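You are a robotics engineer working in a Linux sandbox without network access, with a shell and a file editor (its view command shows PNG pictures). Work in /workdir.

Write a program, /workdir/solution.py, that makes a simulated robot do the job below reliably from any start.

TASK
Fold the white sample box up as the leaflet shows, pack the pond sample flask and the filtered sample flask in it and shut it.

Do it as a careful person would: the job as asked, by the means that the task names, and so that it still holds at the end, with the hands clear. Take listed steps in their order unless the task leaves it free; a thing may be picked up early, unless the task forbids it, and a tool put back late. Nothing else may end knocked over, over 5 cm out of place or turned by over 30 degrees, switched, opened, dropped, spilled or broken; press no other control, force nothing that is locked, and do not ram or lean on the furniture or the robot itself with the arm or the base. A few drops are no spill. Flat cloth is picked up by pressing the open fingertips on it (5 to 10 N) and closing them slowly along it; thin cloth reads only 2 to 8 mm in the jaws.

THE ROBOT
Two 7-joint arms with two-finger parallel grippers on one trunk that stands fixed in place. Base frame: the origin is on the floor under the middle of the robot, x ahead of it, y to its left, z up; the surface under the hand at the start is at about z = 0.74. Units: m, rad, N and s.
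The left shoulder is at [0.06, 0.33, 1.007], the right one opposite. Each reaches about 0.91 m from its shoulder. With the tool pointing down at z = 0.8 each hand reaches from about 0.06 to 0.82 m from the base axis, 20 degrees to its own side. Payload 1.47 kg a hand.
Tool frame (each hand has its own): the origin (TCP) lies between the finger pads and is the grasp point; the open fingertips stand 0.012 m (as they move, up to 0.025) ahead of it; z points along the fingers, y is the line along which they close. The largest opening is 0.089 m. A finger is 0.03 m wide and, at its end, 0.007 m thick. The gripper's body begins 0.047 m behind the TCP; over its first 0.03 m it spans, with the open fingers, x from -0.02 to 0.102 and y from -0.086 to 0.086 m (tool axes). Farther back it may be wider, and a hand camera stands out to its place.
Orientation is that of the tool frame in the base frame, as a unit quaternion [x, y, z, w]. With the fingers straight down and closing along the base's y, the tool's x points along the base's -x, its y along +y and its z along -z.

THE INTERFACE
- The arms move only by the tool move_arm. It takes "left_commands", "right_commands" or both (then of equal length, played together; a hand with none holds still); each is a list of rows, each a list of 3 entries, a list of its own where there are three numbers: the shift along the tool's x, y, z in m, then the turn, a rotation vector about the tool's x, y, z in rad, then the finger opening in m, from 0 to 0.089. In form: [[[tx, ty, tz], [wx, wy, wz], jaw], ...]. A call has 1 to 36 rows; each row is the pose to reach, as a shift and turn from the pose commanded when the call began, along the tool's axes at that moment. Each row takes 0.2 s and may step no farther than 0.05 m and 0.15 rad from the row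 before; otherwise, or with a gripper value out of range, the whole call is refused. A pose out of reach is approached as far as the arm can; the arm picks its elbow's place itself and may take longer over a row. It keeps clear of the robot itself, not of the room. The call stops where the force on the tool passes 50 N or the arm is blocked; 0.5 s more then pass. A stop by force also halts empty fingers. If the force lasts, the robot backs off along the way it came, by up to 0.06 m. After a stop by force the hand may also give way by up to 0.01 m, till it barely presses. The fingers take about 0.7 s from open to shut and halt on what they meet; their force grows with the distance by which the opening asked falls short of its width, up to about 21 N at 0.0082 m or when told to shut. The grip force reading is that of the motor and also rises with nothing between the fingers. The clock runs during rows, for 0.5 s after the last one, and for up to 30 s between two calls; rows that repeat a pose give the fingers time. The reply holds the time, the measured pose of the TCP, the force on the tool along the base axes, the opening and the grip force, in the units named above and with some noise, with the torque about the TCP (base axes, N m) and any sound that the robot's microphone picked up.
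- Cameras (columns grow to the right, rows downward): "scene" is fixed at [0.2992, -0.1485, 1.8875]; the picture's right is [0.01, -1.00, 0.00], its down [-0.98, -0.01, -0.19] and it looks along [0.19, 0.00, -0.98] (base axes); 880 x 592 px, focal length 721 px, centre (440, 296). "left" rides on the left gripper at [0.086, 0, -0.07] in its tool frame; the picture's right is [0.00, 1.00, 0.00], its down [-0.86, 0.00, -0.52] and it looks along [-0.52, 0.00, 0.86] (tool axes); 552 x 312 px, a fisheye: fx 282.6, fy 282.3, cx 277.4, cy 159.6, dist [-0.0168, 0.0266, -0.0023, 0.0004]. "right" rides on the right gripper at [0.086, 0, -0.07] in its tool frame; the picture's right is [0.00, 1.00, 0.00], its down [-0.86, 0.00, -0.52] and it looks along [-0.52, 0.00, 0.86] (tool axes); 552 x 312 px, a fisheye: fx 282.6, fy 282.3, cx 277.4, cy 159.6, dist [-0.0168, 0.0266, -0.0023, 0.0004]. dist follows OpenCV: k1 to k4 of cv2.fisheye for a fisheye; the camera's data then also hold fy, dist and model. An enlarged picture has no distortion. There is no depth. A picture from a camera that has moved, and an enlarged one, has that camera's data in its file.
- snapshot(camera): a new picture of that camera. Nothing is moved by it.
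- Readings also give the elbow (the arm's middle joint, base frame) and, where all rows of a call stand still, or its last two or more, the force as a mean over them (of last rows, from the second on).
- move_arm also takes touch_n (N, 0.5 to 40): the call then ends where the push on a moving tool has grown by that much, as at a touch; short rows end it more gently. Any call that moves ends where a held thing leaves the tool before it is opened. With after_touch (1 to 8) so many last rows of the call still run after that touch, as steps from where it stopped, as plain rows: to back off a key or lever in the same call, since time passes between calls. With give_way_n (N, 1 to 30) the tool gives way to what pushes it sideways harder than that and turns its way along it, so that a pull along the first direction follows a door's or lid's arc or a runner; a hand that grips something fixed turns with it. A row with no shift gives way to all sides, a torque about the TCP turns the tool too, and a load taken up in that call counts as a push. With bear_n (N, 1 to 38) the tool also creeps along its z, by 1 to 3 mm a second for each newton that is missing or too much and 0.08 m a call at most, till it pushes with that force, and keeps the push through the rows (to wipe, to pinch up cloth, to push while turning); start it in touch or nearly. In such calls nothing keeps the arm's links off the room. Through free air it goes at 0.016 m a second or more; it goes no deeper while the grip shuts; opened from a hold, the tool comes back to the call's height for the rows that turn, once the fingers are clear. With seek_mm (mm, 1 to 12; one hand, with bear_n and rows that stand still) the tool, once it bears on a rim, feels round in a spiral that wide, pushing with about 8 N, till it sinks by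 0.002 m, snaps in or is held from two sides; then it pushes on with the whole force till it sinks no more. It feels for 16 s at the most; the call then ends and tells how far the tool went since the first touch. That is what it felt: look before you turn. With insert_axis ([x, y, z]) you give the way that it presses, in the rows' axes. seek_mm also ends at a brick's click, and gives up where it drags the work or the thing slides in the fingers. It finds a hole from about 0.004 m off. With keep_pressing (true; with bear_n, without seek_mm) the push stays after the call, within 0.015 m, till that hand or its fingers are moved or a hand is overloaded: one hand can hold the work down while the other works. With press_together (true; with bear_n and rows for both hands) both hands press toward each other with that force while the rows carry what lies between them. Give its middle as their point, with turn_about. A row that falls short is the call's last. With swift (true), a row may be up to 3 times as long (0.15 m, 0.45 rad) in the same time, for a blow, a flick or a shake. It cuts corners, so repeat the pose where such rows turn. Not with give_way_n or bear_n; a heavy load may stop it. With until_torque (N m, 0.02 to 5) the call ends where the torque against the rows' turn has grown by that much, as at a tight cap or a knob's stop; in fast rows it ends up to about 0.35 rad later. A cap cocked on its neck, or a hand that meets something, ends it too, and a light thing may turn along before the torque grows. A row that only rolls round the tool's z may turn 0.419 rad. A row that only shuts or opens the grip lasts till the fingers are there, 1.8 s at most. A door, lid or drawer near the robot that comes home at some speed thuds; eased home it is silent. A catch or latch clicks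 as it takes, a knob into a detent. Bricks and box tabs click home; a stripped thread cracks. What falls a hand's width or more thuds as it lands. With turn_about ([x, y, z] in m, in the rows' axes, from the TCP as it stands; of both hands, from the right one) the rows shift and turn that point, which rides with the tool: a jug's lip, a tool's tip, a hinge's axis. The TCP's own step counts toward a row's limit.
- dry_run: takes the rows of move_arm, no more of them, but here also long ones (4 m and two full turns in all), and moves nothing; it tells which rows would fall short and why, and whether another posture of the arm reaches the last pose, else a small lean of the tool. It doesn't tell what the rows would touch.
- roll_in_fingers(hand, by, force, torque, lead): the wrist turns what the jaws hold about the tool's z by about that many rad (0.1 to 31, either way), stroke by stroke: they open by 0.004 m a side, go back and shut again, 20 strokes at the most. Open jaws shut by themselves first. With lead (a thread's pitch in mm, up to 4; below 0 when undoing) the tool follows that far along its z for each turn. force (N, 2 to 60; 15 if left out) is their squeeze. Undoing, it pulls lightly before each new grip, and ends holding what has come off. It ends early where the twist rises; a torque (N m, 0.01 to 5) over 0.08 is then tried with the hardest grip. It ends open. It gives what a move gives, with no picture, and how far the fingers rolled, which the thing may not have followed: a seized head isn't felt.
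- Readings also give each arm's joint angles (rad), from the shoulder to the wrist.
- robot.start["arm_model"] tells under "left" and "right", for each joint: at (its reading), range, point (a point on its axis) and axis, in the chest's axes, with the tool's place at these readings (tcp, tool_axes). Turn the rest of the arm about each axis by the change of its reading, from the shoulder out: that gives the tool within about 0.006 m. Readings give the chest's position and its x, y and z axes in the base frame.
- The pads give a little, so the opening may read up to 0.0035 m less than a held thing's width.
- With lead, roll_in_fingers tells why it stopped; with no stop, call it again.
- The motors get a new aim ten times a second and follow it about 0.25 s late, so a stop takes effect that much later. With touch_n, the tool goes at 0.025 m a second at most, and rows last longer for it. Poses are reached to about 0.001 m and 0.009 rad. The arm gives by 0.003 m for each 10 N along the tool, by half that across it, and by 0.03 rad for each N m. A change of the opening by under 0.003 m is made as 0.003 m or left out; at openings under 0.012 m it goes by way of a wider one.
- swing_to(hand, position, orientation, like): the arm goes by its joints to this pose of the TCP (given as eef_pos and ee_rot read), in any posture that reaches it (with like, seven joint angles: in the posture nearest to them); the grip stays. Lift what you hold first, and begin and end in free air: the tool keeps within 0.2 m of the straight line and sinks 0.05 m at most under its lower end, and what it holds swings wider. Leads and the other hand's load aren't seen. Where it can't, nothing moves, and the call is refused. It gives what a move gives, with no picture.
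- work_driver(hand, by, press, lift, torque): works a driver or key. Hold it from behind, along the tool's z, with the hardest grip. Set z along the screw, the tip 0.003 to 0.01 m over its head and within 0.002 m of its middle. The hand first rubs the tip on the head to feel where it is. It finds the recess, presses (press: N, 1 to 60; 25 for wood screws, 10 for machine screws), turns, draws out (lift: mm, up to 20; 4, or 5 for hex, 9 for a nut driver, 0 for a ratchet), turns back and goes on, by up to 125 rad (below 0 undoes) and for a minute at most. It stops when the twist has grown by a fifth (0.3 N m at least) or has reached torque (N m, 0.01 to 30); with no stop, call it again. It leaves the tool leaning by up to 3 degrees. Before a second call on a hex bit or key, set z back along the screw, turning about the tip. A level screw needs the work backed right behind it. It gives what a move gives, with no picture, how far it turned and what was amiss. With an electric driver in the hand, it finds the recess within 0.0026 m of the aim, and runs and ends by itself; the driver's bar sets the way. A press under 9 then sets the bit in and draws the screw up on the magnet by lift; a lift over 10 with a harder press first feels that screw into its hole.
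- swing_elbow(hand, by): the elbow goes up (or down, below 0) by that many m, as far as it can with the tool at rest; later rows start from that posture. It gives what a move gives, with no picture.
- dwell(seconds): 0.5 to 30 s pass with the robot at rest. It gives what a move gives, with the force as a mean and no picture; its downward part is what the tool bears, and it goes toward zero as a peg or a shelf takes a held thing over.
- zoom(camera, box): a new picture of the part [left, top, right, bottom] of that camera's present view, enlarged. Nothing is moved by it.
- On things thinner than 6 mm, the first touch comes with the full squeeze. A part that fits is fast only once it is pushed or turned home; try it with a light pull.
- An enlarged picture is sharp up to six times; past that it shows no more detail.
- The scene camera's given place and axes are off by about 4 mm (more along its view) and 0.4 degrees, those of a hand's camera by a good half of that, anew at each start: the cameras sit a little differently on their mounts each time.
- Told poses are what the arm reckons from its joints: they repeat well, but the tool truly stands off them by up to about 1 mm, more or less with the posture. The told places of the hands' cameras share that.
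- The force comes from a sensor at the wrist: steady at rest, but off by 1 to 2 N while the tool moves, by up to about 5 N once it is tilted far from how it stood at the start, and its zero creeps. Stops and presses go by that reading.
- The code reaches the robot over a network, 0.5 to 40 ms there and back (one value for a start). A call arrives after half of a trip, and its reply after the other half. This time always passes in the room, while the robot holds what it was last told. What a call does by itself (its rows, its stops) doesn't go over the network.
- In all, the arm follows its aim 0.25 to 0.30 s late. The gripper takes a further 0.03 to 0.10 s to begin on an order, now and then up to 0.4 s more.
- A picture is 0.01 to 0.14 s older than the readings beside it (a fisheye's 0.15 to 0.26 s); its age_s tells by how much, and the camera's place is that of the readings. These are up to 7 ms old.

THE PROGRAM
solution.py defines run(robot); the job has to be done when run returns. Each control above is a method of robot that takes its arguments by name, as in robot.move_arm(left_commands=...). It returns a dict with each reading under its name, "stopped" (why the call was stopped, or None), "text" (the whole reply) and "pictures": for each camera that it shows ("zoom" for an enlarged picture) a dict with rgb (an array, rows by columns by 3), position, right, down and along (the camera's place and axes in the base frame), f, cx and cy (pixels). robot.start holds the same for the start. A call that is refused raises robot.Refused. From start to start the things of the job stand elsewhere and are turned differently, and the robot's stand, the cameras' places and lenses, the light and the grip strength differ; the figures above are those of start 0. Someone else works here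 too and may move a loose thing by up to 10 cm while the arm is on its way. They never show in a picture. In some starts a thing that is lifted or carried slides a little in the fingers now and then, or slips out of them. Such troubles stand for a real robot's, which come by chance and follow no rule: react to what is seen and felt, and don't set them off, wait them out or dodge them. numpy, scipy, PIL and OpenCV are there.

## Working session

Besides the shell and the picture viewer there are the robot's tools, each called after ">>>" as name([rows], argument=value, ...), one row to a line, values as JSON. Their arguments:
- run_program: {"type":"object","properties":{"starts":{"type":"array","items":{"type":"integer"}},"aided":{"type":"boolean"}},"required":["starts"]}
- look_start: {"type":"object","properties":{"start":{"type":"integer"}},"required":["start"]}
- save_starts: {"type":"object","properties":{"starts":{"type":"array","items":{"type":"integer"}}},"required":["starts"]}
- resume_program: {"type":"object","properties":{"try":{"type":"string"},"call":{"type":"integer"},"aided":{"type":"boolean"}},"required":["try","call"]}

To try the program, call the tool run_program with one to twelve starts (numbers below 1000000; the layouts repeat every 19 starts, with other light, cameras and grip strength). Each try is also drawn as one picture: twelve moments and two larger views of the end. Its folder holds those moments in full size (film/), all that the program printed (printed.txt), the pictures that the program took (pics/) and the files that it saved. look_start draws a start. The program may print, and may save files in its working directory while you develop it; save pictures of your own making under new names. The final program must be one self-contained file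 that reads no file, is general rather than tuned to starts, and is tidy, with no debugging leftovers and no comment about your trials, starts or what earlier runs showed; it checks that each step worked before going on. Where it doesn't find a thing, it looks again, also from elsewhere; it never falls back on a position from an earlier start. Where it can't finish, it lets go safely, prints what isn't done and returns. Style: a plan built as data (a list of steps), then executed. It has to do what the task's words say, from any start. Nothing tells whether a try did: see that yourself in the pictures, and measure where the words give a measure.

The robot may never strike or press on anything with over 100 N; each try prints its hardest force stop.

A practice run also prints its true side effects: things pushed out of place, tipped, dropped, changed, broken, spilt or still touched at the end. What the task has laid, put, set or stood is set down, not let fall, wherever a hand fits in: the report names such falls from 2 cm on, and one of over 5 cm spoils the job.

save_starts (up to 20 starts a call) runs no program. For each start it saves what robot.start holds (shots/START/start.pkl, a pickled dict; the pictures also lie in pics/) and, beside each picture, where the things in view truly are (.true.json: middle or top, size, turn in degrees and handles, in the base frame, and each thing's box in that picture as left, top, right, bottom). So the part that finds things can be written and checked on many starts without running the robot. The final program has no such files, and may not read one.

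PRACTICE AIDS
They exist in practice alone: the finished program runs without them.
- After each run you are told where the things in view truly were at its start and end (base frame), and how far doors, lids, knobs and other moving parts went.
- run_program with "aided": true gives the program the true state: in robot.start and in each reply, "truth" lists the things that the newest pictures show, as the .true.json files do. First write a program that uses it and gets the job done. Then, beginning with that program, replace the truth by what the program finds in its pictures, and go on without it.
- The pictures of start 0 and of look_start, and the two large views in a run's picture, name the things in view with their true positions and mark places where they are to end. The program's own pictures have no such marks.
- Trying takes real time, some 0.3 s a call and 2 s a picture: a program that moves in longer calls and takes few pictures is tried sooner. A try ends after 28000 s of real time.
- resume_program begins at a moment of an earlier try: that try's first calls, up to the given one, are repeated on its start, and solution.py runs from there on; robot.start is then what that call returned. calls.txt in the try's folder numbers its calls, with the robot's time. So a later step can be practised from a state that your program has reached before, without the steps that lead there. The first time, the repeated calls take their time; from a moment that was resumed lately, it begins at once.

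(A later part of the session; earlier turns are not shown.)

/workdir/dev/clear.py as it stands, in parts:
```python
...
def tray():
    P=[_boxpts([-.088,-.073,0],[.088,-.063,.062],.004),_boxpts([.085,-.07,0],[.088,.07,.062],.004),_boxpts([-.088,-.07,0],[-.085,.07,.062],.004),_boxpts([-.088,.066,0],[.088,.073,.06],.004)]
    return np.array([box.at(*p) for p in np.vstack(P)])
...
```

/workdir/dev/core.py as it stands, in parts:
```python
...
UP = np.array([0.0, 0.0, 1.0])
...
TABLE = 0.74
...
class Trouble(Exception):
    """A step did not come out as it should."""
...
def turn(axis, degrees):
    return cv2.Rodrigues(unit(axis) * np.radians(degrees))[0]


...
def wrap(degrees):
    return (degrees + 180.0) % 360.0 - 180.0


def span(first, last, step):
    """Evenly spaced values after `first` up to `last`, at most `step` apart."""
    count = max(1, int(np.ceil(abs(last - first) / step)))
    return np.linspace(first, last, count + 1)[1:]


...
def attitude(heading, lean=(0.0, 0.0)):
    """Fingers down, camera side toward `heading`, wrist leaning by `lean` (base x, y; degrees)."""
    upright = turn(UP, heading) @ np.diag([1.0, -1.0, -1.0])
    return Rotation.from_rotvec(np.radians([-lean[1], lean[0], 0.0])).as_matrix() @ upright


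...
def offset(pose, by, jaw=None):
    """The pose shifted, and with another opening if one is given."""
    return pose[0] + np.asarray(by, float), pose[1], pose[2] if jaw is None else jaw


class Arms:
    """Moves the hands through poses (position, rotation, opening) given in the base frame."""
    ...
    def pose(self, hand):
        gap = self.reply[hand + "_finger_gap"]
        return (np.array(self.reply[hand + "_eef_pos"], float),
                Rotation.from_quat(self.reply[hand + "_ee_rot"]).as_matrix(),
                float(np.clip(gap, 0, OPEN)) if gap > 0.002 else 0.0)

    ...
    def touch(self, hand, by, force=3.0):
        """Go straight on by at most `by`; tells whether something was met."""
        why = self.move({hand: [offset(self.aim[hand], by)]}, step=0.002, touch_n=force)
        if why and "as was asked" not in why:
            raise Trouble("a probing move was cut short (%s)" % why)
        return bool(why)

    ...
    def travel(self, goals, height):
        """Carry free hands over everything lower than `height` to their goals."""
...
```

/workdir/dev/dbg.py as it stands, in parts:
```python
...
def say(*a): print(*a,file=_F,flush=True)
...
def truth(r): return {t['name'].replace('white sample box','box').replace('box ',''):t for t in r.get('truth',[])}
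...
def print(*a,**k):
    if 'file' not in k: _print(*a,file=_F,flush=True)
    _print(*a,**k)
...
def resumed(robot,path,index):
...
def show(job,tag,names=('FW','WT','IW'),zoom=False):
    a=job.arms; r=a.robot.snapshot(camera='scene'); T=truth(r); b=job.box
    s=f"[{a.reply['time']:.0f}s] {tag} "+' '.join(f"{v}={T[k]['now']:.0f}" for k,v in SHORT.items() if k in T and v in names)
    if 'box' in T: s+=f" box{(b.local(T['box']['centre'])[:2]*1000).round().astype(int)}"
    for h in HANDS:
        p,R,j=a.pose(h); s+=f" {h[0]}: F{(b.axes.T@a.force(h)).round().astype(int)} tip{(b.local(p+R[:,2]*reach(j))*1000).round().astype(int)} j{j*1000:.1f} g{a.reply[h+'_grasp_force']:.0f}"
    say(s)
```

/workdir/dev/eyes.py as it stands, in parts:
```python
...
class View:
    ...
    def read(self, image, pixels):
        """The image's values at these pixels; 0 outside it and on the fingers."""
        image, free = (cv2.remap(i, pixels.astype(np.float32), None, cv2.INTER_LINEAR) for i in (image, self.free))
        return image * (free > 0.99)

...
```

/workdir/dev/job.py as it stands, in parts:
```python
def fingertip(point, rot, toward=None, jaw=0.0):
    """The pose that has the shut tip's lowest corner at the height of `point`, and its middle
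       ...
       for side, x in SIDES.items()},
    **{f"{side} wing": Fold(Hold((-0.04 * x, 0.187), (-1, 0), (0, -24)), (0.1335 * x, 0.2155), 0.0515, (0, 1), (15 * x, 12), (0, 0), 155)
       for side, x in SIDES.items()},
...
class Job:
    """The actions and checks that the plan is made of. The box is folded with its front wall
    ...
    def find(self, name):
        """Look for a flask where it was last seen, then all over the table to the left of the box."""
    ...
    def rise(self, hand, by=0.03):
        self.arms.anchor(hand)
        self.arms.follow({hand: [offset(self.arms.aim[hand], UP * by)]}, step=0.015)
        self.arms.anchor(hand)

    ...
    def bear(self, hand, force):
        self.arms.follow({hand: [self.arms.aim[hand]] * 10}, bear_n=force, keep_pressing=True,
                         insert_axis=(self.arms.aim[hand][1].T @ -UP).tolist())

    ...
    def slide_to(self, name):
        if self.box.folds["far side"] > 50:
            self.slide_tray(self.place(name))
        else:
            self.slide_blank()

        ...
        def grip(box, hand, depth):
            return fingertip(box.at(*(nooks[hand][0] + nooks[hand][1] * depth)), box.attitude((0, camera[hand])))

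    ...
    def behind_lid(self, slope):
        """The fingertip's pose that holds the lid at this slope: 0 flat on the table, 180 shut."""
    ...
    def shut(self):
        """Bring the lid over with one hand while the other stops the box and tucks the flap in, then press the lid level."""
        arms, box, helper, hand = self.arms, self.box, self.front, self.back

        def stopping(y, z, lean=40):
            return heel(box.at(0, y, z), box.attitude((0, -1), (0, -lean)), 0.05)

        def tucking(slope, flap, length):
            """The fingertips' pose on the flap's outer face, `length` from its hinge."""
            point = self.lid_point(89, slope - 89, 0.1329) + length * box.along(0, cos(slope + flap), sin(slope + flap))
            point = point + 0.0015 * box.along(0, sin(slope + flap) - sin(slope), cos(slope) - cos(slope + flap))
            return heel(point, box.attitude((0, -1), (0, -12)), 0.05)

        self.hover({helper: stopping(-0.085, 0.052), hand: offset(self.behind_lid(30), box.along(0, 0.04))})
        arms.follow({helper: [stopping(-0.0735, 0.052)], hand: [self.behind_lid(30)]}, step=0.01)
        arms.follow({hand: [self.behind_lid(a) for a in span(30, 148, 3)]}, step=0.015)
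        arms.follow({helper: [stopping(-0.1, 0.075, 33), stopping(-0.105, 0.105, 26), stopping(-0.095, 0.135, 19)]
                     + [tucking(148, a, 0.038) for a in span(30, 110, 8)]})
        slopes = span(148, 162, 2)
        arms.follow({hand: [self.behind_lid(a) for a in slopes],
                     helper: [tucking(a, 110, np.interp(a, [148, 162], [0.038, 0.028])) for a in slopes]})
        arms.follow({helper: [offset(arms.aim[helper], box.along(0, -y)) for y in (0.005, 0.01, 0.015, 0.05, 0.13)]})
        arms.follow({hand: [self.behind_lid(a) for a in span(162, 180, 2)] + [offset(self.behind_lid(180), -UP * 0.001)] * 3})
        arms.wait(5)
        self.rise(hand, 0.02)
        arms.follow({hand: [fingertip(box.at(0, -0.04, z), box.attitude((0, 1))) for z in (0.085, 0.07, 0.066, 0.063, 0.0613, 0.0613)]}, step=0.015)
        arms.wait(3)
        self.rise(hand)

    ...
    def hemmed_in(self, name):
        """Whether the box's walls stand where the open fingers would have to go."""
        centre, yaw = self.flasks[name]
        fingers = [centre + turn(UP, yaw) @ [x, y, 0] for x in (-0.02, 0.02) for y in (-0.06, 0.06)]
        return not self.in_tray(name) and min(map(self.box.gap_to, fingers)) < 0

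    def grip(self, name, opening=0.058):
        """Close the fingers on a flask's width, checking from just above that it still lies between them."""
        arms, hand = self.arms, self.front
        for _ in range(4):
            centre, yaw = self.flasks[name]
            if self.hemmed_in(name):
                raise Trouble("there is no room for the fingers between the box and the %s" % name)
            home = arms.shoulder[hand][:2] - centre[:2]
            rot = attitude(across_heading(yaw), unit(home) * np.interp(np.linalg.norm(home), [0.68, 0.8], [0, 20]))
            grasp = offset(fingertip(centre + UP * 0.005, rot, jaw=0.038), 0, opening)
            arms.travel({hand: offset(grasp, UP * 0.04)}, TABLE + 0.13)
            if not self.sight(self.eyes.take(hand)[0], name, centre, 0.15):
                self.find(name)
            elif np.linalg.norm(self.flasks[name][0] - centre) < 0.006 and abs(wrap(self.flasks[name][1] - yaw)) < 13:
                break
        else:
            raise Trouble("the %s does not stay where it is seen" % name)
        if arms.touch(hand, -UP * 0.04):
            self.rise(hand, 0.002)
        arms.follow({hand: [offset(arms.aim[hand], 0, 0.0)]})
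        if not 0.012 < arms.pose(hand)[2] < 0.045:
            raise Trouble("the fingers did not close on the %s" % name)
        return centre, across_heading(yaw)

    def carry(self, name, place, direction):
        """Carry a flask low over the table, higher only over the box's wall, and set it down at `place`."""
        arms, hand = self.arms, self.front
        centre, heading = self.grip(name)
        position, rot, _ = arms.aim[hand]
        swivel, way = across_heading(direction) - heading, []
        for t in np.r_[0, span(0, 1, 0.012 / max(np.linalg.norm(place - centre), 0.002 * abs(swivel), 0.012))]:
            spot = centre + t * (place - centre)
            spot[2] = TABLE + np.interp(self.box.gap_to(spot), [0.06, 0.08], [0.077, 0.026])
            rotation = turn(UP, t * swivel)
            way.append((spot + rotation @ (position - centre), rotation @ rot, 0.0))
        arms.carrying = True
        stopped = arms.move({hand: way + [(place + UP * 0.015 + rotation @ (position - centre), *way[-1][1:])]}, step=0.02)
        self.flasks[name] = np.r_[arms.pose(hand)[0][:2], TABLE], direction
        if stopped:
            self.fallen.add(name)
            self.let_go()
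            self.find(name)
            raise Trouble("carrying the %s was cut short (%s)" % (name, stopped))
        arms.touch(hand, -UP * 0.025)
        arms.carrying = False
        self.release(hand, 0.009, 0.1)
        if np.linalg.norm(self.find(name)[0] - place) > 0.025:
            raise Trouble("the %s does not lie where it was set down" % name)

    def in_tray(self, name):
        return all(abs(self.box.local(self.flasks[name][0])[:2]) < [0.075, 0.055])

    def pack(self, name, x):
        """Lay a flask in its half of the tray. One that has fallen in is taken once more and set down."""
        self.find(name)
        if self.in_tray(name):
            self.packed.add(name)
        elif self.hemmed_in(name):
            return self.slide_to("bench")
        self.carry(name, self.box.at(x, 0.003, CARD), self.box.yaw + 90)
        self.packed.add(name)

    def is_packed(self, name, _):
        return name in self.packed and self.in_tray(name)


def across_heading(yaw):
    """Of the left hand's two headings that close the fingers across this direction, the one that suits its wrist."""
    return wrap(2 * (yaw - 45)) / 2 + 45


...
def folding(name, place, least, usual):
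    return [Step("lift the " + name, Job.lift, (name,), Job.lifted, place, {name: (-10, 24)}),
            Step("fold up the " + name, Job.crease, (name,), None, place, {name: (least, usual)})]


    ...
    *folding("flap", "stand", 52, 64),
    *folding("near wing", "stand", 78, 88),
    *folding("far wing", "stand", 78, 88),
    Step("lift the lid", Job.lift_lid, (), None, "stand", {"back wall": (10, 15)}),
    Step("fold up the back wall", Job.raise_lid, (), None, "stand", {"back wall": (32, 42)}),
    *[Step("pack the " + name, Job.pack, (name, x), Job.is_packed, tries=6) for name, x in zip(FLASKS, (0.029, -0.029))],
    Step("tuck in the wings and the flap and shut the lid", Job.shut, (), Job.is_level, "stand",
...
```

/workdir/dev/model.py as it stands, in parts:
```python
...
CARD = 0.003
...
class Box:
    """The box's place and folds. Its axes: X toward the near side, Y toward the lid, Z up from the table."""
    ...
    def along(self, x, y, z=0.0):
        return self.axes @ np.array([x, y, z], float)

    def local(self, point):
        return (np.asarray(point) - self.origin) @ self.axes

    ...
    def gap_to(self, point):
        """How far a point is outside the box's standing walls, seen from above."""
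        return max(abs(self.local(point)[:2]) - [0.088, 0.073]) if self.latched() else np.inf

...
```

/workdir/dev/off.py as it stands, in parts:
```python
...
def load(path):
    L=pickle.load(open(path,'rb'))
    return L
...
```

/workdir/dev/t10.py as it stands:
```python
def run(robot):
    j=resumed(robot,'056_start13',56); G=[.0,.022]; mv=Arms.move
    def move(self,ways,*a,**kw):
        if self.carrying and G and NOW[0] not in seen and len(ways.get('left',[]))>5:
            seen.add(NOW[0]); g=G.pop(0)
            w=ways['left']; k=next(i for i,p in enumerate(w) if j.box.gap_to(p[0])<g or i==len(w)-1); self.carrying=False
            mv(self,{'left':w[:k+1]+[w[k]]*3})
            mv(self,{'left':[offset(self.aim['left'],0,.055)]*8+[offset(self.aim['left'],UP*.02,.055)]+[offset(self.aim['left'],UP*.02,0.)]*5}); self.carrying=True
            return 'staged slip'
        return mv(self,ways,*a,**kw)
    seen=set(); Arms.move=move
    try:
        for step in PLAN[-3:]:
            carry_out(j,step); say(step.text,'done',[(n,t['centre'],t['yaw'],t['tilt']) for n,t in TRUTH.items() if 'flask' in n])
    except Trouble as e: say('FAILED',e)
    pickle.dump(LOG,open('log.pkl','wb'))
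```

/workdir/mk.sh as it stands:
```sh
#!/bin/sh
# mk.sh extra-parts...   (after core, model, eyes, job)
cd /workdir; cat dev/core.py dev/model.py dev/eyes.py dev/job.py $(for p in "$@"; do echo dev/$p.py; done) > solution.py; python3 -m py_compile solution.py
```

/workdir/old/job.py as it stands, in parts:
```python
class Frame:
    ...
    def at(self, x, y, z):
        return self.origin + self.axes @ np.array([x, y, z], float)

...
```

View /workdir/runs/065_start13/film.png

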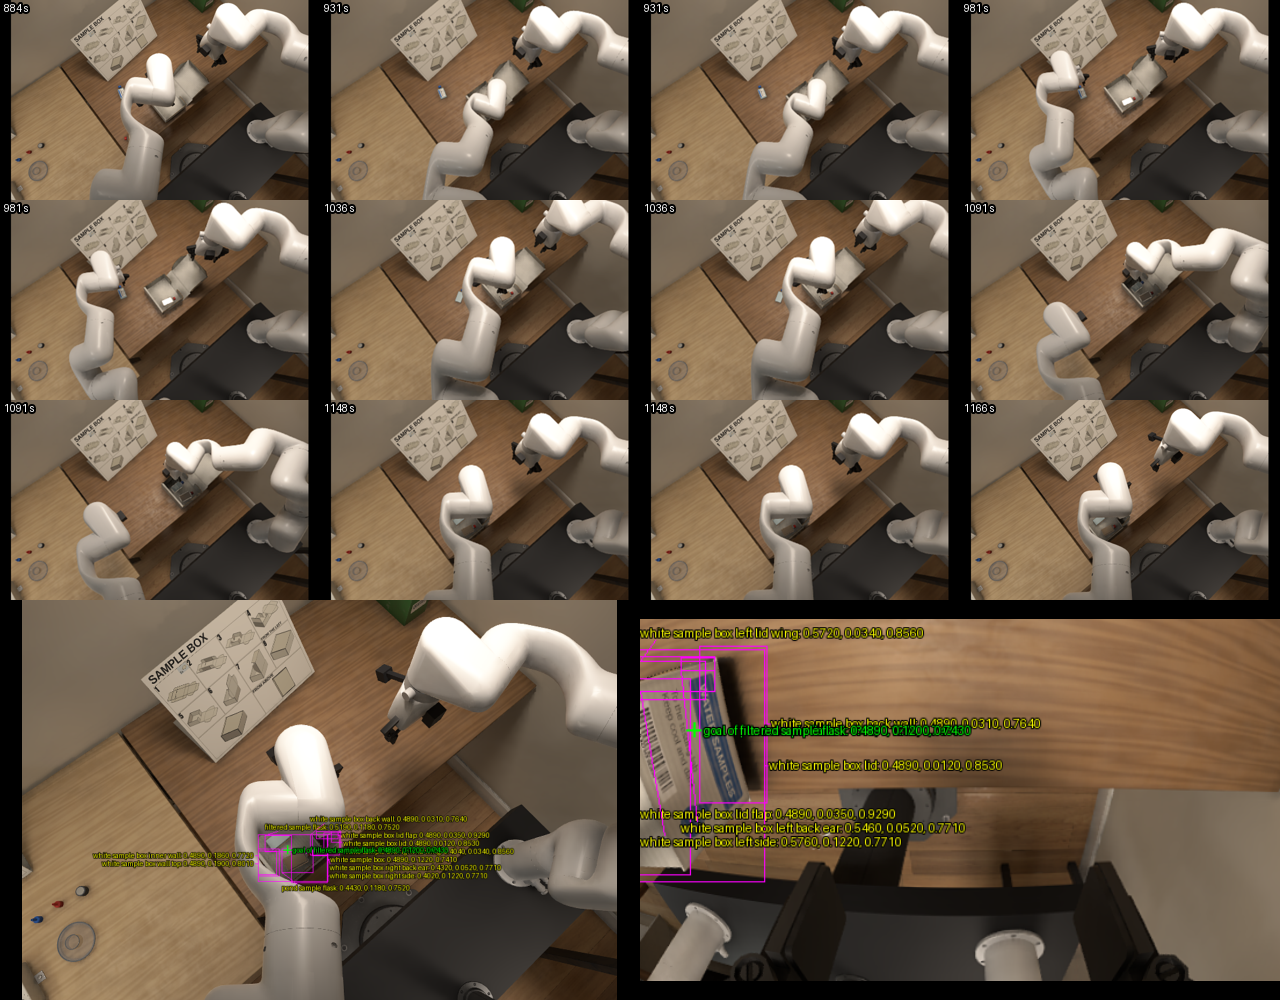

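```bash
cd /workdir && grep -n "" runs/065_start13/calls.txt | awk -F: '{print $2}' | awk '$2>1095 && $2<1150' | cut -c1-120; python3 - <<'E'
import pickle
L=pickle.load(open('/workdir/runs/065_start13/log.pkl','rb'))
for i in (24,26,27,28,29):
    p=L[i]; print(i,p.get('seen') and (p['seen'][0],p['seen'][1],{k:round(v) for k,v in p['seen'][2].items()}))
E
```

```text
555 1096.1 s move_arm
556 1098.7 s move_arm
557 1100.2 s move_arm
558 1101.0 s move_arm
559 1102.0 s dwell
560 1102.0 s snapshot
561 1102.1 s snapshot
562 1105.3 s move_arm
563 1107.3 s move_arm
564 1108.9 s move_arm
565 1116.7 s move_arm
566 1118.1 s move_arm
567 1121.5 s move_arm
568 1123.5 s move_arm
569 1125.5 s move_arm
570 1128.5 s move_arm
571 1134.0 s dwell
572 1135.0 s move_arm
573 1137.6 s move_arm
574 1141.1 s dwell
575 1142.1 s move_arm
576 1145.1 s move_arm
577 1146.3 s move_arm
578 1147.1 s move_arm
579 1148.1 s dwell
580 1148.1 s snapshot
581 1148.2 s snapshot
24 (array([ 0.50102141, -0.1618792 ,  0.74      ]), np.float64(179.88369220271954), {'front wall': 89, 'wall top': 86, 'inner wall': 94, 'back wall': 39, 'lid': 0, 'flap': 67, 'near side': 90, 'far side': 89, 'near front ear': 88, 'near back ear': 84, 'far front ear': 92, 'far back ear': 87, 'near wing': 85, 'far wing': 86})
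26 (array([ 0.48697218, -0.03007332,  0.74      ]), np.float64(179.72898255799979), {'front wall': 89, 'wall top': 86, 'inner wall': 94, 'back wall': 39, 'lid': 1, 'flap': 67, 'near side': 90, 'far side': 89, 'near front ear': 88, 'near back ear': 85, 'far front ear': 92, 'far back ear': 88, 'near wing': 84, 'far wing': 87})
27 (array([ 0.48697218, -0.03007332,  0.74      ]), np.float64(179.72898255799979), {'front wall': 89, 'wall top': 86, 'inner wall': 94, 'back wall': 39, 'lid': 1, 'flap': 67, 'near side': 90, 'far side': 89, 'near front ear': 88, 'near back ear': 85, 'far front ear': 92, 'far back ear': 88, 'near wing': 84, 'far wing': 87})
28 None
29 None
```

```bash
cd /workdir && cat > dev/t11.py <<'E'
def run(robot):
    j=resumed(robot,'056_start13',56)
    L=pickle.load(open('/workdir/runs/065_start13/log.pkl','rb')); j.box=Box(*L[26]['seen'])
    N=[0]
    def follow(self,ways,**kw):
        n=max(len(w) for w in ways.values())
        if N[0]<3 or N[0]>7: _follow(self,ways,**kw); show(j,f'm{N[0]}',('BW','LID','FL','RW','LW'))
        else:
            k=max(2,n//5)
            for i in range(0,n,k):
                _follow(self,{h:w[i:i+k] for h,w in ways.items()},**kw); show(j,f'm{N[0]}.{i}',('BW','LID','FL','RW','LW'))
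        N[0]+=1
    Arms.follow=follow
    j.shut()
E
./mk.sh dbg t11
```

```text
(no output)
```

>>> resume_program(try="065_start13", call=561, aided=true)

```text
start 13: the program crashed; ended at 1102 s after 0 calls; force stops 0; side effects: pond flask was dropped, not set down; pond sample flask was let fall 7 cm into its place; picture: runs/066_start13/film.png
truly, at the start (base frame, m): white sample box middle [0.59, -0.145, 0.741], turned -167.0 degrees; pond sample flask middle [0.466, 0.214, 0.749], turned 58.0 degrees; white sample box inside top [0.591, -0.147, 0.743], turned -167.0 degrees; filtered sample flask middle [0.707, 0.106, 0.749], turned -17.0 degrees; white sample box right side middle [0.477, -0.171, 0.741], turned to -0.0 degrees (shut 90.0, open 0.0); white sample box right back ear middle [0.498, -0.266, 0.741], turned to 0.0 degrees (shut 90.0, open 0.0); white sample box right front ear middle [0.456, -0.075, 0.741], turned to -0.0 degrees (shut 90.0, open 0.0); white sample box back wall middle [0.612, -0.244, 0.741], turned to -0.0 degrees (shut 90.0, open 0.0); white sample box right lid wing middle [0.533, -0.364, 0.741], turned to 0.0 degrees (shut 90.0, open 0.0); white sample box front wall middle [0.568, -0.046, 0.741], turned to -0.0 degrees (shut 90.0, open 0.0); white sample box inner wall middle [0.554, 0.017, 0.741], turned to -0.0 degrees (shut 90.0, open 0.0); white sample box wall top middle [0.561, -0.014, 0.741], turned to -0.0 degrees (shut 90.0, open 0.0); white sample box lid middle [0.633, -0.338, 0.741], turned to -0.0 degrees (shut 90.0, open 0.0); white sample box left side middle [0.704, -0.12, 0.741], turned to -0.0 degrees (shut 90.0, open 0.0); white sample box left back ear middle [0.725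, -0.215, 0.741], turned to 0.0 degrees (shut 90.0, open 0.0); white sample box left front ear middle [0.682, -0.025, 0.741], turned to -0.0 degrees (shut 90.0, open 0.0)
truly, at the end (base frame, m): white sample box middle [0.486, -0.03, 0.741], turned 180.0 degrees; pond sample flask middle [0.44, -0.032, 0.752], turned -101.0 degrees; white sample box inside top [0.486, -0.032, 0.743], turned 180.0 degrees; filtered sample flask middle [0.516, -0.032, 0.752], turned -90.0 degrees; white sample box lid flap middle [0.485, -0.243, 0.889], turned to 64.4 degrees (shut 90.0, open 0.0); white sample box lid middle [0.485, -0.198, 0.822], turned to -0.2 degrees (shut 90.0, open 0.0); white sample box left lid wing middle [0.568, -0.187, 0.841], turned to 87.3 degrees (shut 90.0, open 0.0); white sample box right lid wing middle [0.401, -0.186, 0.841], turned to 85.1 degrees (shut 90.0, open 0.0); white sample box wall top middle [0.487, 0.039, 0.801], turned to 84.5 degrees (shut 90.0, open 0.0); white sample box inner wall middle [0.487, 0.035, 0.772], turned to 94.7 degrees (shut 90.0, open 0.0); white sample box front wall middle [0.487, 0.042, 0.771], turned to 89.6 degrees (shut 90.0, open 0.0); white sample box right side middle [0.4, -0.029, 0.771], turned to 90.5 degrees (shut 90.0, open 0.0); white sample box left side middle [0.573, -0.03, 0.771], turned to 89.5 degrees (shut 90.0, open 0.0); white sample box back wall middle [0.486, -0.124, 0.761], turned to 40.0 degrees (shut 90.0, open 0.0); white sample box left back ear middle [0.543, -0.1, 0.771], turned to 86.2 degrees (shut 90.0, open 0.0); white sample box right back ear middle [0.429, -0.099, 0.771], turned to 87.0 degrees (shut 90.0, open 0.0)
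truly, parts that move: white sample box right side turns from 90 (shut) to 0 (open) degrees: -0 at the start, -0 to 91.3 on the way, 90.5 at the end; white sample box right back ear turns from 90 (shut) to 0 (open) degrees: 0 at the start, 0 to 88 on the way, 87 at the end; white sample box right front ear turns from 90 (shut) to 0 (open) degrees: -0 at the start, -0 to -0 on the way, -0 at the end; white sample box back wall turns from 90 (shut) to 0 (open) degrees: -0 at the start, -0 to 42.2 on the way, 40 at the end; white sample box right lid wing turns from 90 (shut) to 0 (open) degrees: 0 at the start, 0 to 85.2 on the way, 85.1 at the end; white sample box front wall turns from 90 (shut) to 0 (open) degrees: -0 at the start, -0 to 89.6 on the way, 89.6 at the end; white sample box inner wall turns from 90 (shut) to 0 (open) degrees: -0 at the start, -0 to 94.7 on the way, 94.7 at the end; white sample box wall top turns from 90 (shut) to 0 (open) degrees: -0 at the start, -0 to 84.9 on the way, 84.5 at the end
Traceback (most recent call last):
  File "solution.py", line 1305, in run
    j.shut()
    ~~~~~~^^
  File "solution.py", line 1002, in shut
    self.hover({helper: stopping(-0.085, 0.052), hand: offset(self.behind_lid(30), box.along(0, 0.04))})
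    ~~~~~~~~~~^^^^^^^^^^^^^^^^^^^^^^^^^^^^^^^^^^^^^^^^^^^^^^^^^^^^^^^^^^^^^^^^^^^^^^^^^^^^^^^^^^^^^^^^^^
  File "solution.py", line 699, in hover
    self.arms.travel({h: offset(pose, UP * 0.008) for h, pose in poses.items()}, self.clear())
    ~~~~~~~~~~~~~~~~^^^^^^^^^^^^^^^^^^^^^^^^^^^^^^^^^^^^^^^^^^^^^^^^^^^^^^^^^^^^^^^^^^^^^^^^^^
  File "solution.py", line 198, in travel
    self.follow({h: self.way_to(h, g, height) for h, g in goals.items()})
    ~~~~~~~~~~~^^^^^^^^^^^^^^^^^^^^^^^^^^^^^^^^^^^^^^^^^^^^^^^^^^^^^^^^^^
  File "solution.py", line 1298, in follow
    if N[0]<3 or N[0]>7: _follow(self,ways,**kw); show(j,f'm{N[0]}',('BW','LID','FL','RW','LW'))
                         ^^^^^^^
NameError: name '_follow' is not defined
```

```bash
cd /workdir && sed -i '1i _follow=Arms.follow' dev/t11.py && ./mk.sh dbg t11
```

```text
(no output)
```

>>> resume_program(try="065_start13", call=561, aided=true)

```text
start 13: the program ran to its end; ended at 1156 s after 64 calls; force stops 0; side effects: sample box flap is still touched; pond flask was dropped, not set down; pond sample flask was let fall 7 cm into its place; picture: runs/067_start13/film.png
truly, at the start (base frame, m): white sample box middle [0.59, -0.145, 0.741], turned -167.0 degrees; pond sample flask middle [0.466, 0.214, 0.749], turned 58.0 degrees; white sample box inside top [0.591, -0.147, 0.743], turned -167.0 degrees; filtered sample flask middle [0.707, 0.106, 0.749], turned -17.0 degrees; white sample box right side middle [0.477, -0.171, 0.741], turned to -0.0 degrees (shut 90.0, open 0.0); white sample box right back ear middle [0.498, -0.266, 0.741], turned to 0.0 degrees (shut 90.0, open 0.0); white sample box right front ear middle [0.456, -0.075, 0.741], turned to -0.0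 degrees (shut 90.0, open 0.0); white sample box back wall middle [0.612, -0.244, 0.741], turned to -0.0 degrees (shut 90.0, open 0.0); white sample box right lid wing middle [0.533, -0.364, 0.741], turned to 0.0 degrees (shut 90.0, open 0.0); white sample box front wall middle [0.568, -0.046, 0.741], turned to -0.0 degrees (shut 90.0, open 0.0); white sample box inner wall middle [0.554, 0.017, 0.741], turned to -0.0 degrees (shut 90.0, open 0.0); white sample box wall top middle [0.561, -0.014, 0.741], turned to -0.0 degrees (shut 90.0, open 0.0); white sample box lid middle [0.633, -0.338, 0.741], turned to -0.0 degrees (shut 90.0, open 0.0); white sample box left side middle [0.704, -0.12, 0.741], turned to -0.0 degrees (shut 90.0, open 0.0); white sample box left back ear middle [0.725, -0.215, 0.741], turned to 0.0 degrees (shut 90.0, open 0.0); white sample box left front ear middle [0.682, -0.025, 0.741], turned to -0.0 degrees (shut 90.0, open 0.0)
truly, at the end (base frame, m): white sample box middle [0.494, 0.112, 0.741], turned 179.0 degrees; pond sample flask middle [0.449, 0.099, 0.752], turned -101.0 degrees; white sample box inside top [0.494, 0.11, 0.743], turned 179.0 degrees; filtered sample flask middle [0.525, 0.099, 0.752], turned -91.0 degrees; white sample box lid middle [0.492, 0.033, 0.864], turned to 24.0 degrees (shut 90.0, open 0.0); white sample box wall top middle [0.495, 0.181, 0.801], turned to 83.0 degrees (shut 90.0, open 0.0); white sample box inner wall middle [0.495, 0.177, 0.772], turned to 96.3 degrees (shut 90.0, open 0.0); white sample box front wall middle [0.495, 0.184, 0.771], turned to 89.6 degrees (shut 90.0, open 0.0); white sample box back wall middle [0.492, 0.032, 0.77], turned to 73.6 degrees (shut 90.0, open 0.0);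 white sample box right lid wing middle [0.406, 0.056, 0.865], turned to 78.1 degrees (shut 90.0, open 0.0); white sample box lid flap middle [0.493, 0.066, 0.936], turned to 69.0 degrees (shut 90.0, open 0.0); white sample box left lid wing middle [0.576, 0.054, 0.864], turned to 87.3 degrees (shut 90.0, open 0.0); white sample box right back ear middle [0.435, 0.044, 0.772], turned to 88.3 degrees (shut 90.0, open 0.0); white sample box left back ear middle [0.55, 0.042, 0.771], turned to 88.5 degrees (shut 90.0, open 0.0); white sample box right side middle [0.406, 0.113, 0.771], turned to 88.8 degrees (shut 90.0, open 0.0); white sample box left side middle [0.58, 0.111, 0.771], turned to 89.4 degrees (shut 90.0, open 0.0)
truly, parts that move: white sample box right side turns from 90 (shut) to 0 (open) degrees: -0 at the start, -0 to 90.5 on the way, 88.8 at the end; white sample box right back ear turns from 90 (shut) to 0 (open) degrees: 0 at the start, 0 to 100.2 on the way, 88.3 at the end; white sample box right front ear turns from 90 (shut) to 0 (open) degrees: -0 at the start, -0 to -0 on the way, -0 at the end; white sample box back wall turns from 90 (shut) to 0 (open) degrees: -0 at the start, -0 to 90.8 on the way, 73.6 at the end; white sample box right lid wing turns from 90 (shut) to 0 (open) degrees: 0 at the start, 0 to 85.1 on the way, 78.1 at the end; white sample box front wall turns from 90 (shut) to 0 (open) degrees: -0 at the start, -0 to 90.4 on the way, 89.6 at the end; white sample box inner wall turns from 90 (shut) to 0 (open) degrees: -0 at the start, -0 to 96.3 on the way, 96.3 at the end; white sample box wall top turns from 90 (shut) to 0 (open) degrees: -0 at the start, -0 to 84.5 on the way, 83 at the end
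```

```bash
cd /workdir && cat runs/067_start13/trace.txt | cut -c1-200
```

```text
[1104s] m0 BW=40 LID=-0 FL=64 RW=85 LW=87 box[1 0] l: F[-1 -1  0] tip[  0 -96 216] j50.2 g0 r: F[0 0 1] tip[ -1 288 212] j0.0 g23
[1106s] m1 BW=40 LID=-0 FL=64 RW=85 LW=87 box[1 0] l: F[-1  0  0] tip[  1 -96  50] j50.2 g0 r: F[0 0 1] tip[  0 287  81] j0.0 g23
[1108s] m2 BW=40 LID=-0 FL=64 RW=85 LW=87 box[1 1] l: F[-1 -1  0] tip[  0 -85  43] j50.2 g0 r: F[1 0 1] tip[  0 248  74] j0.0 g23
[1110s] m3.0 BW=52 LID=0 FL=64 RW=85 LW=87 box[1 1] l: F[0 0 0] tip[  1 -85  43] j50.2 g0 r: F[0 0 0] tip[  1 198 133] j0.0 g23
[1112s] m3.8 BW=73 LID=3 FL=64 RW=85 LW=87 box[1 1] l: F[-1  0  0] tip[  1 -85  43] j50.2 g0 r: F[1 1 1] tip[  1 129 149] j0.0 g23
[1114s] m3.16 BW=90 LID=11 FL=64 RW=85 LW=87 box[1 0] l: F[ 0 -1  0] tip[  0 -85  43] j50.2 g0 r: F[1 2 1] tip[  1  74 119] j0.0 g22
[1117s] m3.24 BW=90 LID=34 FL=64 RW=85 LW=87 box[1 0] l: F[ 0 -2  0] tip[  1 -85  44] j50.2 g0 r: F[0 2 3] tip[ 1 56 99] j0.0 g22
[1119s] m3.32 BW=91 LID=38 FL=64 RW=84 LW=87 box[-3 -5] l: F[-2 -8  0] tip[ -2 -89  43] j50.5 g1 r: F[ 7 16 22] tip[-3 48 96] j0.0 g22
[1120s] m4.0 BW=91 LID=38 FL=64 RW=83 LW=87 box[ -3 -10] l: F[0 0 0] tip[   0 -118   99] j50.2 g0 r: F[ 1  7 18] tip[-4 43 95] j0.0 g22
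[1121s] m4.2 BW=91 LID=38 FL=64 RW=82 LW=87 box[ -3 -11] l: F[-1  0  0] tip[  0 -92 126] j50.2 g0 r: F[ 0  7 17] tip[-4 43 95] j0.0 g22
[1123s] m4.4 BW=91 LID=38 FL=64 RW=82 LW=87 box[ -3 -11] l: F[0 0 0] tip[  0 -91 116] j50.2 g0 r: F[ 0  7 17] tip[-4 43 95] j0.0 g22
[1124s] m4.6 BW=91 LID=38 FL=64 RW=82 LW=87 box[ -3 -11] l: F[-1  0  0] tip[  0 -86 106] j50.2 g0 r: F[ 0  7 17] tip[-4 43 95] j0.0 g22
[1125s] m4.8 BW=91 LID=38 FL=64 RW=82 LW=87 box[ -3 -11] l: F[0 0 0] tip[  0 -78  99] j50.2 g0 r: F[ 0  7 17] tip[-4 43 94] j0.0 g22
[1126s] m4.10 BW=91 LID=38 FL=72 RW=82 LW=87 box[ -3 -12] l: F[ 1 -6 -1] tip[ -1 -73  91] j49.8 g0 r: F[ 0  7 17] tip[-4 43 94] j0.0 g22
[1127s] m4.12 BW=90 LID=36 FL=78 RW=82 LW=87 box[ -3 -12] l: F[ 1 -6 -2] tip[ -1 -69  89] j49.8 g0 r: F[ 1  9 19] tip[-4 44 95] j0.0 g22
[1128s] m5.0 BW=90 LID=38 FL=80 RW=81 LW=87 box[ -4 -12] l: F[-1 -7 -2] tip[ -1 -70  84] j49.8 g0 r: F[ 4 12 22] tip[-4 44 95] j0.0 g22
[1129s] m5.2 BW=91 LID=38 FL=86 RW=81 LW=87 box[ -4 -15] l: F[-1 -4 -2] tip[ -1 -71  79] j50.2 g0 r: F[ 4 13 26] tip[-5 42 95] j0.0 g22
[1130s] m5.4 BW=91 LID=38 FL=94 RW=81 LW=87 box[ -5 -20] l: F[-2 -4 -2] tip[ -1 -72  73] j50.2 g1 r: F[ 2 11 26] tip[-6 39 94] j0.0 g22
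[1131s] m5.6 BW=91 LID=38 FL=97 RW=80 LW=87 box[ -5 -20] l: F[-1 -3 -1] tip[ -1 -71  71] j50.2 g0 r: F[ 4 13 29] tip[-6 39 93] j0.0 g22
[1133s] m6.0 BW=91 LID=38 FL=80 RW=78 LW=87 box[ -5 -20] l: F[ 0 -1  0] tip[  0 -79  71] j50.2 g0 r: F[ 3 11 28] tip[-7 38 93] j0.0 g22
[1134s] m6.2 BW=91 LID=38 FL=68 RW=78 LW=87 box[ -5 -21] l: F[-1  0  0] tip[   0 -118   71] j50.2 g0 r: F[ 2 11 27] tip[-7 38 92] j0.0 g22
[1136s] m6.4 BW=91 LID=38 FL=68 RW=78 LW=87 box[ -5 -21] l: F[0 0 0] tip[   0 -198   71] j50.2 g0 r: F[ 1 11 27] tip[-7 38 92] j0.0 g22
[1136s] m7.0 BW=80 LID=23 FL=67 RW=78 LW=87 box[ -4 -62] l: F[0 0 0] tip[   0 -198   71] j50.2 g0 r: F[0 1 2] tip[ 0 35 74] j0.0 g23
[1138s] m7.2 BW=80 LID=27 FL=67 RW=78 LW=87 box[ -4 -64] l: F[-1  0  0] tip[   0 -198   71] j50.2 g0 r: F[0 1 1] tip[ 1 35 71] j0.0 g23
[1139s] m7.4 BW=83 LID=27 FL=67 RW=78 LW=87 box[ -4 -64] l: F[-1  0  0] tip[   0 -198   71] j50.2 g0 r: F[1 1 1] tip[ 1 34 68] j0.0 g22
[1140s] m7.6 BW=86 LID=28 FL=67 RW=78 LW=87 box[ -4 -64] l: F[-1  0  0] tip[   0 -198   71] j50.2 g0 r: F[1 1 1] tip[ 1 33 66] j0.0 g22
[1141s] m7.8 BW=87 LID=28 FL=67 RW=78 LW=87 box[ -4 -64] l: F[-1  0  0] tip[   0 -198   71] j50.2 g0 r: F[0 1 1] tip[ 1 34 63] j0.0 g23
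[1142s] m7.10 BW=87 LID=28 FL=67 RW=78 LW=87 box[ -4 -64] l: F[0 0 0] tip[   0 -198   71] j50.2 g0 r: F[0 1 1] tip[ 1 34 63] j0.0 g23
[1148s] m8 BW=85 LID=28 FL=67 RW=78 LW=87 box[ -4 -64] l: F[-1  0  0] tip[   0 -198   71] j50.2 g0 r: F[0 1 1] tip[ 1 34 83] j0.0 g22
[1151s] m9 BW=89 LID=17 FL=78 RW=78 LW=87 box[  -5 -130] l: F[-1  0  0] tip[   0 -198   71] j50.2 g0 r: F[ 6  2 27] tip[ -4 -47  80] j0.0 g22
[1156s] m10 BW=74 LID=24 FL=69 RW=78 LW=87 box[  -6 -142] l: F[-1  0  0] tip[   0 -198   71] j50.2 g0 r: F[1 1 1] tip[  0 -41  91] j0.0 g23
```

```bash
cd /workdir
awk '$2>915 && $2<925' runs/065_start13/calls.txt; cat > dev/t12.py <<'E'
def run(robot):
    j=resumed(robot,'056_start13',56); name='pond sample flask'; a=j.arms; h='left'
    j.fallen.add(name); j.flasks[name]=np.array([.45,-.052,TABLE]),255
    def fl():
        T=truth(robot.snapshot(camera='left')); t=T.get(name); say(t and (j.box.local(t['centre']).round(3),t['yaw']),'box' in T and T['box']['centre'],a.force(h))
    c,yaw=j.flasks[name]
    for force,dx,dyaw in ((4,-.012,0),(8,-.012,15),(14,.012,15)):
        rot=attitude(across_heading(yaw+90)); mid=c+turn(UP,yaw)@[-.009,0,0]
        p=fingertip(mid+UP*.03,rot,jaw=.035)
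        a.travel({h:p},TABLE+.13); fl()
        say(a.touch(h,-UP*.02))
        j.bear(h,force); fl()
        p=a.aim[h]
        a.follow({h:[(p[0]+j.box.along(dx,0)*t,turn(UP,dyaw*t)@p[1],p[2]) for t in span(0,1,.1)]},bear_n=force); fl()
        j.rise(h); fl()
        t=truth(robot.snapshot(camera='left'))[name]; c,yaw=np.r_[t['centre'][:2],TABLE],t['yaw']
E
./mk.sh dbg t12
```

```text
447 915.9 s move_arm
448 917.1 s move_arm
449 918.5 s move_arm
450 919.3 s move_arm
451 920.3 s dwell
452 920.3 s snapshot
453 920.4 s snapshot
```

>>> resume_program(try="065_start13", call=453, aided=true)

```text
start 13: the program ran to its end; ended at 955 s after 33 calls; force stops 0; side effects: pond flask was dropped, not set down; pond sample flask was let fall 7 cm into its place; picture: runs/068_start13/film.png
truly, at the start (base frame, m): white sample box middle [0.59, -0.145, 0.741], turned -167.0 degrees; pond sample flask middle [0.466, 0.214, 0.749], turned 58.0 degrees; white sample box inside top [0.591, -0.147, 0.743], turned -167.0 degrees; filtered sample flask middle [0.707, 0.106, 0.749], turned -17.0 degrees; white sample box right side middle [0.477, -0.171, 0.741], turned to -0.0 degrees (shut 90.0, open 0.0); white sample box right back ear middle [0.498, -0.266, 0.741], turned to 0.0 degrees (shut 90.0, open 0.0); white sample box right front ear middle [0.456, -0.075, 0.741], turned to -0.0 degrees (shut 90.0, open 0.0); white sample box back wall middle [0.612, -0.244, 0.741], turned to -0.0 degrees (shut 90.0, open 0.0); white sample box right lid wing middle [0.533, -0.364, 0.741], turned to 0.0 degrees (shut 90.0, open 0.0); white sample box front wall middle [0.568, -0.046, 0.741], turned to -0.0 degrees (shut 90.0, open 0.0); white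 sample box inner wall middle [0.554, 0.017, 0.741], turned to -0.0 degrees (shut 90.0, open 0.0); white sample box wall top middle [0.561, -0.014, 0.741], turned to -0.0 degrees (shut 90.0, open 0.0); white sample box lid middle [0.633, -0.338, 0.741], turned to -0.0 degrees (shut 90.0, open 0.0); white sample box left side middle [0.704, -0.12, 0.741], turned to -0.0 degrees (shut 90.0, open 0.0); white sample box left back ear middle [0.725, -0.215, 0.741], turned to 0.0 degrees (shut 90.0, open 0.0); white sample box left front ear middle [0.682, -0.025, 0.741], turned to -0.0 degrees (shut 90.0, open 0.0)
truly, at the end (base frame, m): white sample box middle [0.501, -0.049, 0.741], turned 179.0 degrees; pond sample flask middle [0.463, -0.053, 0.752], turned -75.0 degrees; white sample box inside top [0.501, -0.051, 0.743], turned 179.0 degrees; filtered sample flask middle [0.707, 0.106, 0.749], turned -17.0 degrees; white sample box right side middle [0.414, -0.048, 0.771], turned to 88.9 degrees (shut 90.0, open 0.0); white sample box wall top middle [0.502, 0.02, 0.801], turned to 84.8 degrees (shut 90.0, open 0.0); white sample box inner wall middle [0.502, 0.016, 0.772], turned to 94.4 degrees (shut 90.0, open 0.0); white sample box right back ear middle [0.442, -0.119, 0.772], turned to 85.4 degrees (shut 90.0, open 0.0); white sample box front wall middle [0.502, 0.023, 0.771], turned to 89.5 degrees (shut 90.0, open 0.0); white sample box lid flap middle [0.498, -0.255, 0.895], turned to 64.4 degrees (shut 90.0, open 0.0); white sample box back wall middle [0.5, -0.143, 0.761], turned to 42.1 degrees (shut 90.0, open 0.0); white sample box left back ear middle [0.557, -0.12, 0.771], turned to 86.4 degrees (shut 90.0, open 0.0); white sample box left side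 middle [0.588, -0.05, 0.771], turned to 89.3 degrees (shut 90.0, open 0.0); white sample box right lid wing middle [0.415, -0.2, 0.845], turned to 85.2 degrees (shut 90.0, open 0.0); white sample box lid middle [0.499, -0.214, 0.826], turned to 0.2 degrees (shut 90.0, open 0.0); white sample box left lid wing middle [0.582, -0.202, 0.845], turned to 87.4 degrees (shut 90.0, open 0.0)
truly, parts that move: white sample box right side turns from 90 (shut) to 0 (open) degrees: -0 at the start, -0 to 88.9 on the way, 88.9 at the end; white sample box right back ear turns from 90 (shut) to 0 (open) degrees: 0 at the start, 0 to 85.4 on the way, 85.4 at the end; white sample box right front ear turns from 90 (shut) to 0 (open) degrees: -0 at the start, -0 to -0 on the way, -0 at the end; white sample box back wall turns from 90 (shut) to 0 (open) degrees: -0 at the start, -0 to 42.2 on the way, 42.1 at the end; white sample box right lid wing turns from 90 (shut) to 0 (open) degrees: 0 at the start, 0 to 85.2 on the way, 85.2 at the end; white sample box front wall turns from 90 (shut) to 0 (open) degrees: -0 at the start, -0 to 89.5 on the way, 89.5 at the end; white sample box inner wall turns from 90 (shut) to 0 (open) degrees: -0 at the start, -0 to 94.4 on the way, 94.4 at the end; white sample box wall top turns from 90 (shut) to 0 (open) degrees: -0 at the start, -0 to 84.9 on the way, 84.8 at the end
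```

```bash
cd /workdir && cat runs/068_start13/trace.txt | cut -c1-200
```

```text
(array([0.051, 0.003, 0.012]), -105.0) [0.501, -0.049, 0.741] [ 0.4  0.1 -0.3]
True
(array([0.052, 0.003, 0.012]), -105.0) [0.501, -0.049, 0.741] [-0.13  1.01  3.9 ]
(array([0.041, 0.004, 0.012]), -105.0) [0.501, -0.049, 0.741] [-1.1  0.8  5.2]
(array([0.041, 0.004, 0.012]), -105.0) [0.501, -0.049, 0.741] [ 0.8  0.1 -0.1]
(array([0.041, 0.004, 0.012]), -105.0) [0.501, -0.049, 0.741] [ 0.4 -0.3 -0.4]
True
(array([0.04 , 0.005, 0.012]), -105.0) [0.501, -0.049, 0.741] [-1.    1.63  7.87]
(array([0.027, 0.007, 0.012]), -90.0) [0.501, -0.049, 0.741] [-1.3 -1.   7.3]
(array([0.027, 0.005, 0.012]), -90.0) [0.501, -0.049, 0.741] [ 0.2  0.2 -0.3]
(array([0.027, 0.005, 0.012]), -90.0) [0.501, -0.049, 0.741] [ 0.6 -0.2 -0.4]
True
(array([0.026, 0.006, 0.012]), -90.0) [0.501, -0.049, 0.741] [-1.38  2.68 13.24]
(array([0.032, 0.007, 0.012]), -75.0) [0.501, -0.049, 0.741] [ 4.1  1.  14.1]
(array([0.038, 0.005, 0.012]), -75.0) [0.501, -0.049, 0.741] [ 0.4  0.3 -0.3]
```

```bash
cd /workdir && python3 - <<'E'
p='dev/job.py'; s=open(p).read()
def rep(a,b):
    global s
    assert s.count(a)==1,(s.count(a),a)
    s=s.replace(a,b)
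rep('(15 * x, 12), (0, 0), 155)','(15 * x, 12), (0, 0), 163)')
rep('''    *folding("near wing", "stand", 78, 88),
    *folding("far wing", "stand", 78, 88),''','''    *folding("near wing", "stand", 82, 91),
    *folding("far wing", "stand", 82, 91),''')
rep('''        arms.follow({hand: [self.behind_lid(a) for a in span(30, 148, 3)]}, step=0.015)
''','''        arms.follow({hand: [self.behind_lid(a) for a in span(30, 148, 3)]}, step=0.015)
        if np.linalg.norm(arms.force(hand)) > 15:
            arms.follow({hand: [self.behind_lid(a) for a in span(148, 35, 6)] + [offset(self.behind_lid(35), box.along(0, 0.07))]})
            raise Trouble("the lid is caught on its way down")
''')
rep('''    def grip(self, name, opening=0.058):
        """Close the fingers on a flask's width, checking from just above that it still lies between them."""
        arms, hand = self.arms, self.front
''','''    def grip(self, name):
        """Close the fingers on a flask's width, checking from just above that it still lies between them."""
        arms, hand, opening = self.arms, self.front, 0.048 if self.in_tray(name) else 0.058
''')
rep('''        swivel, way = across_heading(direction) - heading, []
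''','''        swivel, way, top = across_heading(direction) - heading, [], 0.026 if self.in_tray(name) else 0.077
''')
rep('[0.06, 0.08], [0.077, 0.026])','[0.06, 0.08], [top, 0.026])')
a=s.index('    def pack(self'); b=s.index('    def is_packed')
s=s[:a]+'''    def nudge(self, name, place, direction):
        """Slide a flask along the tray's floor, with both fingertips on top of it."""
        arms, hand = self.arms, self.front
        centre, yaw = self.flasks[name]
        swivel, middle = angle_between(yaw, direction), centre + turn(UP, yaw) @ [-0.009, 0, 0.045]
        arms.travel({hand: fingertip(middle, attitude(across_heading(direction + 90) - swivel), jaw=0.035)}, TABLE + 0.13)
        if not arms.touch(hand, -UP * 0.03):
            raise Trouble("the fingertips did not meet the %s" % name)
        self.bear(hand, 7)
        position, rot, jaw = arms.pose(hand)
        arms.follow({hand: [(centre + t * (place - centre) * [1, 1, 0] + turn(UP, t * swivel) @ (position - centre),
                             turn(UP, t * swivel) @ rot, jaw) for t in span(0, 1, 0.05)]}, bear_n=7)
        self.rise(hand, 0.06)

    def pack(self, name, x):
        """Lay a flask in its half of the tray. One that has fallen in is slid clear of the walls, taken up and set down."""
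        place, direction = self.box.at(x, 0.003, CARD), self.box.yaw + 90
        centre, yaw = self.find(name)
        if self.hemmed_in(name):
            self.slide_to("bench")
        elif self.in_tray(name) and (abs(self.box.local(centre)[0] - x) > 0.005 or abs(angle_between(yaw, direction)) > 12):
            self.nudge(name, place, direction)
        else:
            self.carry(name, place, direction)
            self.packed.add(name)

'''+s[b:]
rep('''def across_heading(yaw):
    """Of the left hand's two headings that close the fingers across this direction, the one that suits its wrist."""
    return wrap(2 * (yaw - 45)) / 2 + 45
''','''def angle_between(first, second):
    """The shorter turn that lays a line in the first direction along one in the second."""
    return wrap(2 * (second - first)) / 2


def across_heading(yaw):
    """Of the left hand's two headings that close the fingers across this direction, the one that suits its wrist."""
    return 45 + angle_between(45, yaw)
''')
rep('Job.is_packed, tries=6)','Job.is_packed, tries=9)')
open(p,'w').write(s)
E
cat > dev/t10.py <<'E'
_run10=run; _mv10=Arms.move; _jinit=Job.__init__; JOB=[]
def _ji(self,robot): _jinit(self,robot); JOB.append(self)
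Job.__init__=_ji
def run(robot):
    rng=np.random.default_rng(int(abs(robot.start['left_eef_pos'][0]*1e4+robot.start['right_eef_pos'][1]*7e3))); seen=set()
    def move(self,ways,*a,**kw):
        if self.carrying and NOW[0] not in seen and 'pack' in NOW[0] and len(ways.get('left',[]))>5:
            seen.add(NOW[0]); g=rng.uniform(-.05,.03); j=JOB[-1]; say('STAGED at',g)
            w=ways['left']; k=next(i for i,p in enumerate(w) if j.box.gap_to(p[0])<g or i==len(w)-2); self.carrying=False
            _mv10(self,{'left':w[:k+1]+[w[k]]*3},step=.02)
            _mv10(self,{'left':[offset(self.aim['left'],0,.055)]*8+[offset(self.aim['left'],UP*.02,.055)]+[offset(self.aim['left'],UP*.02,0.)]*5}); self.carrying=True
            return 'staged slip'
        return _mv10(self,ways,*a,**kw)
    Arms.move=move
    _run10(robot)
E
./mk.sh dbg t10
```

```text
(no output)
```

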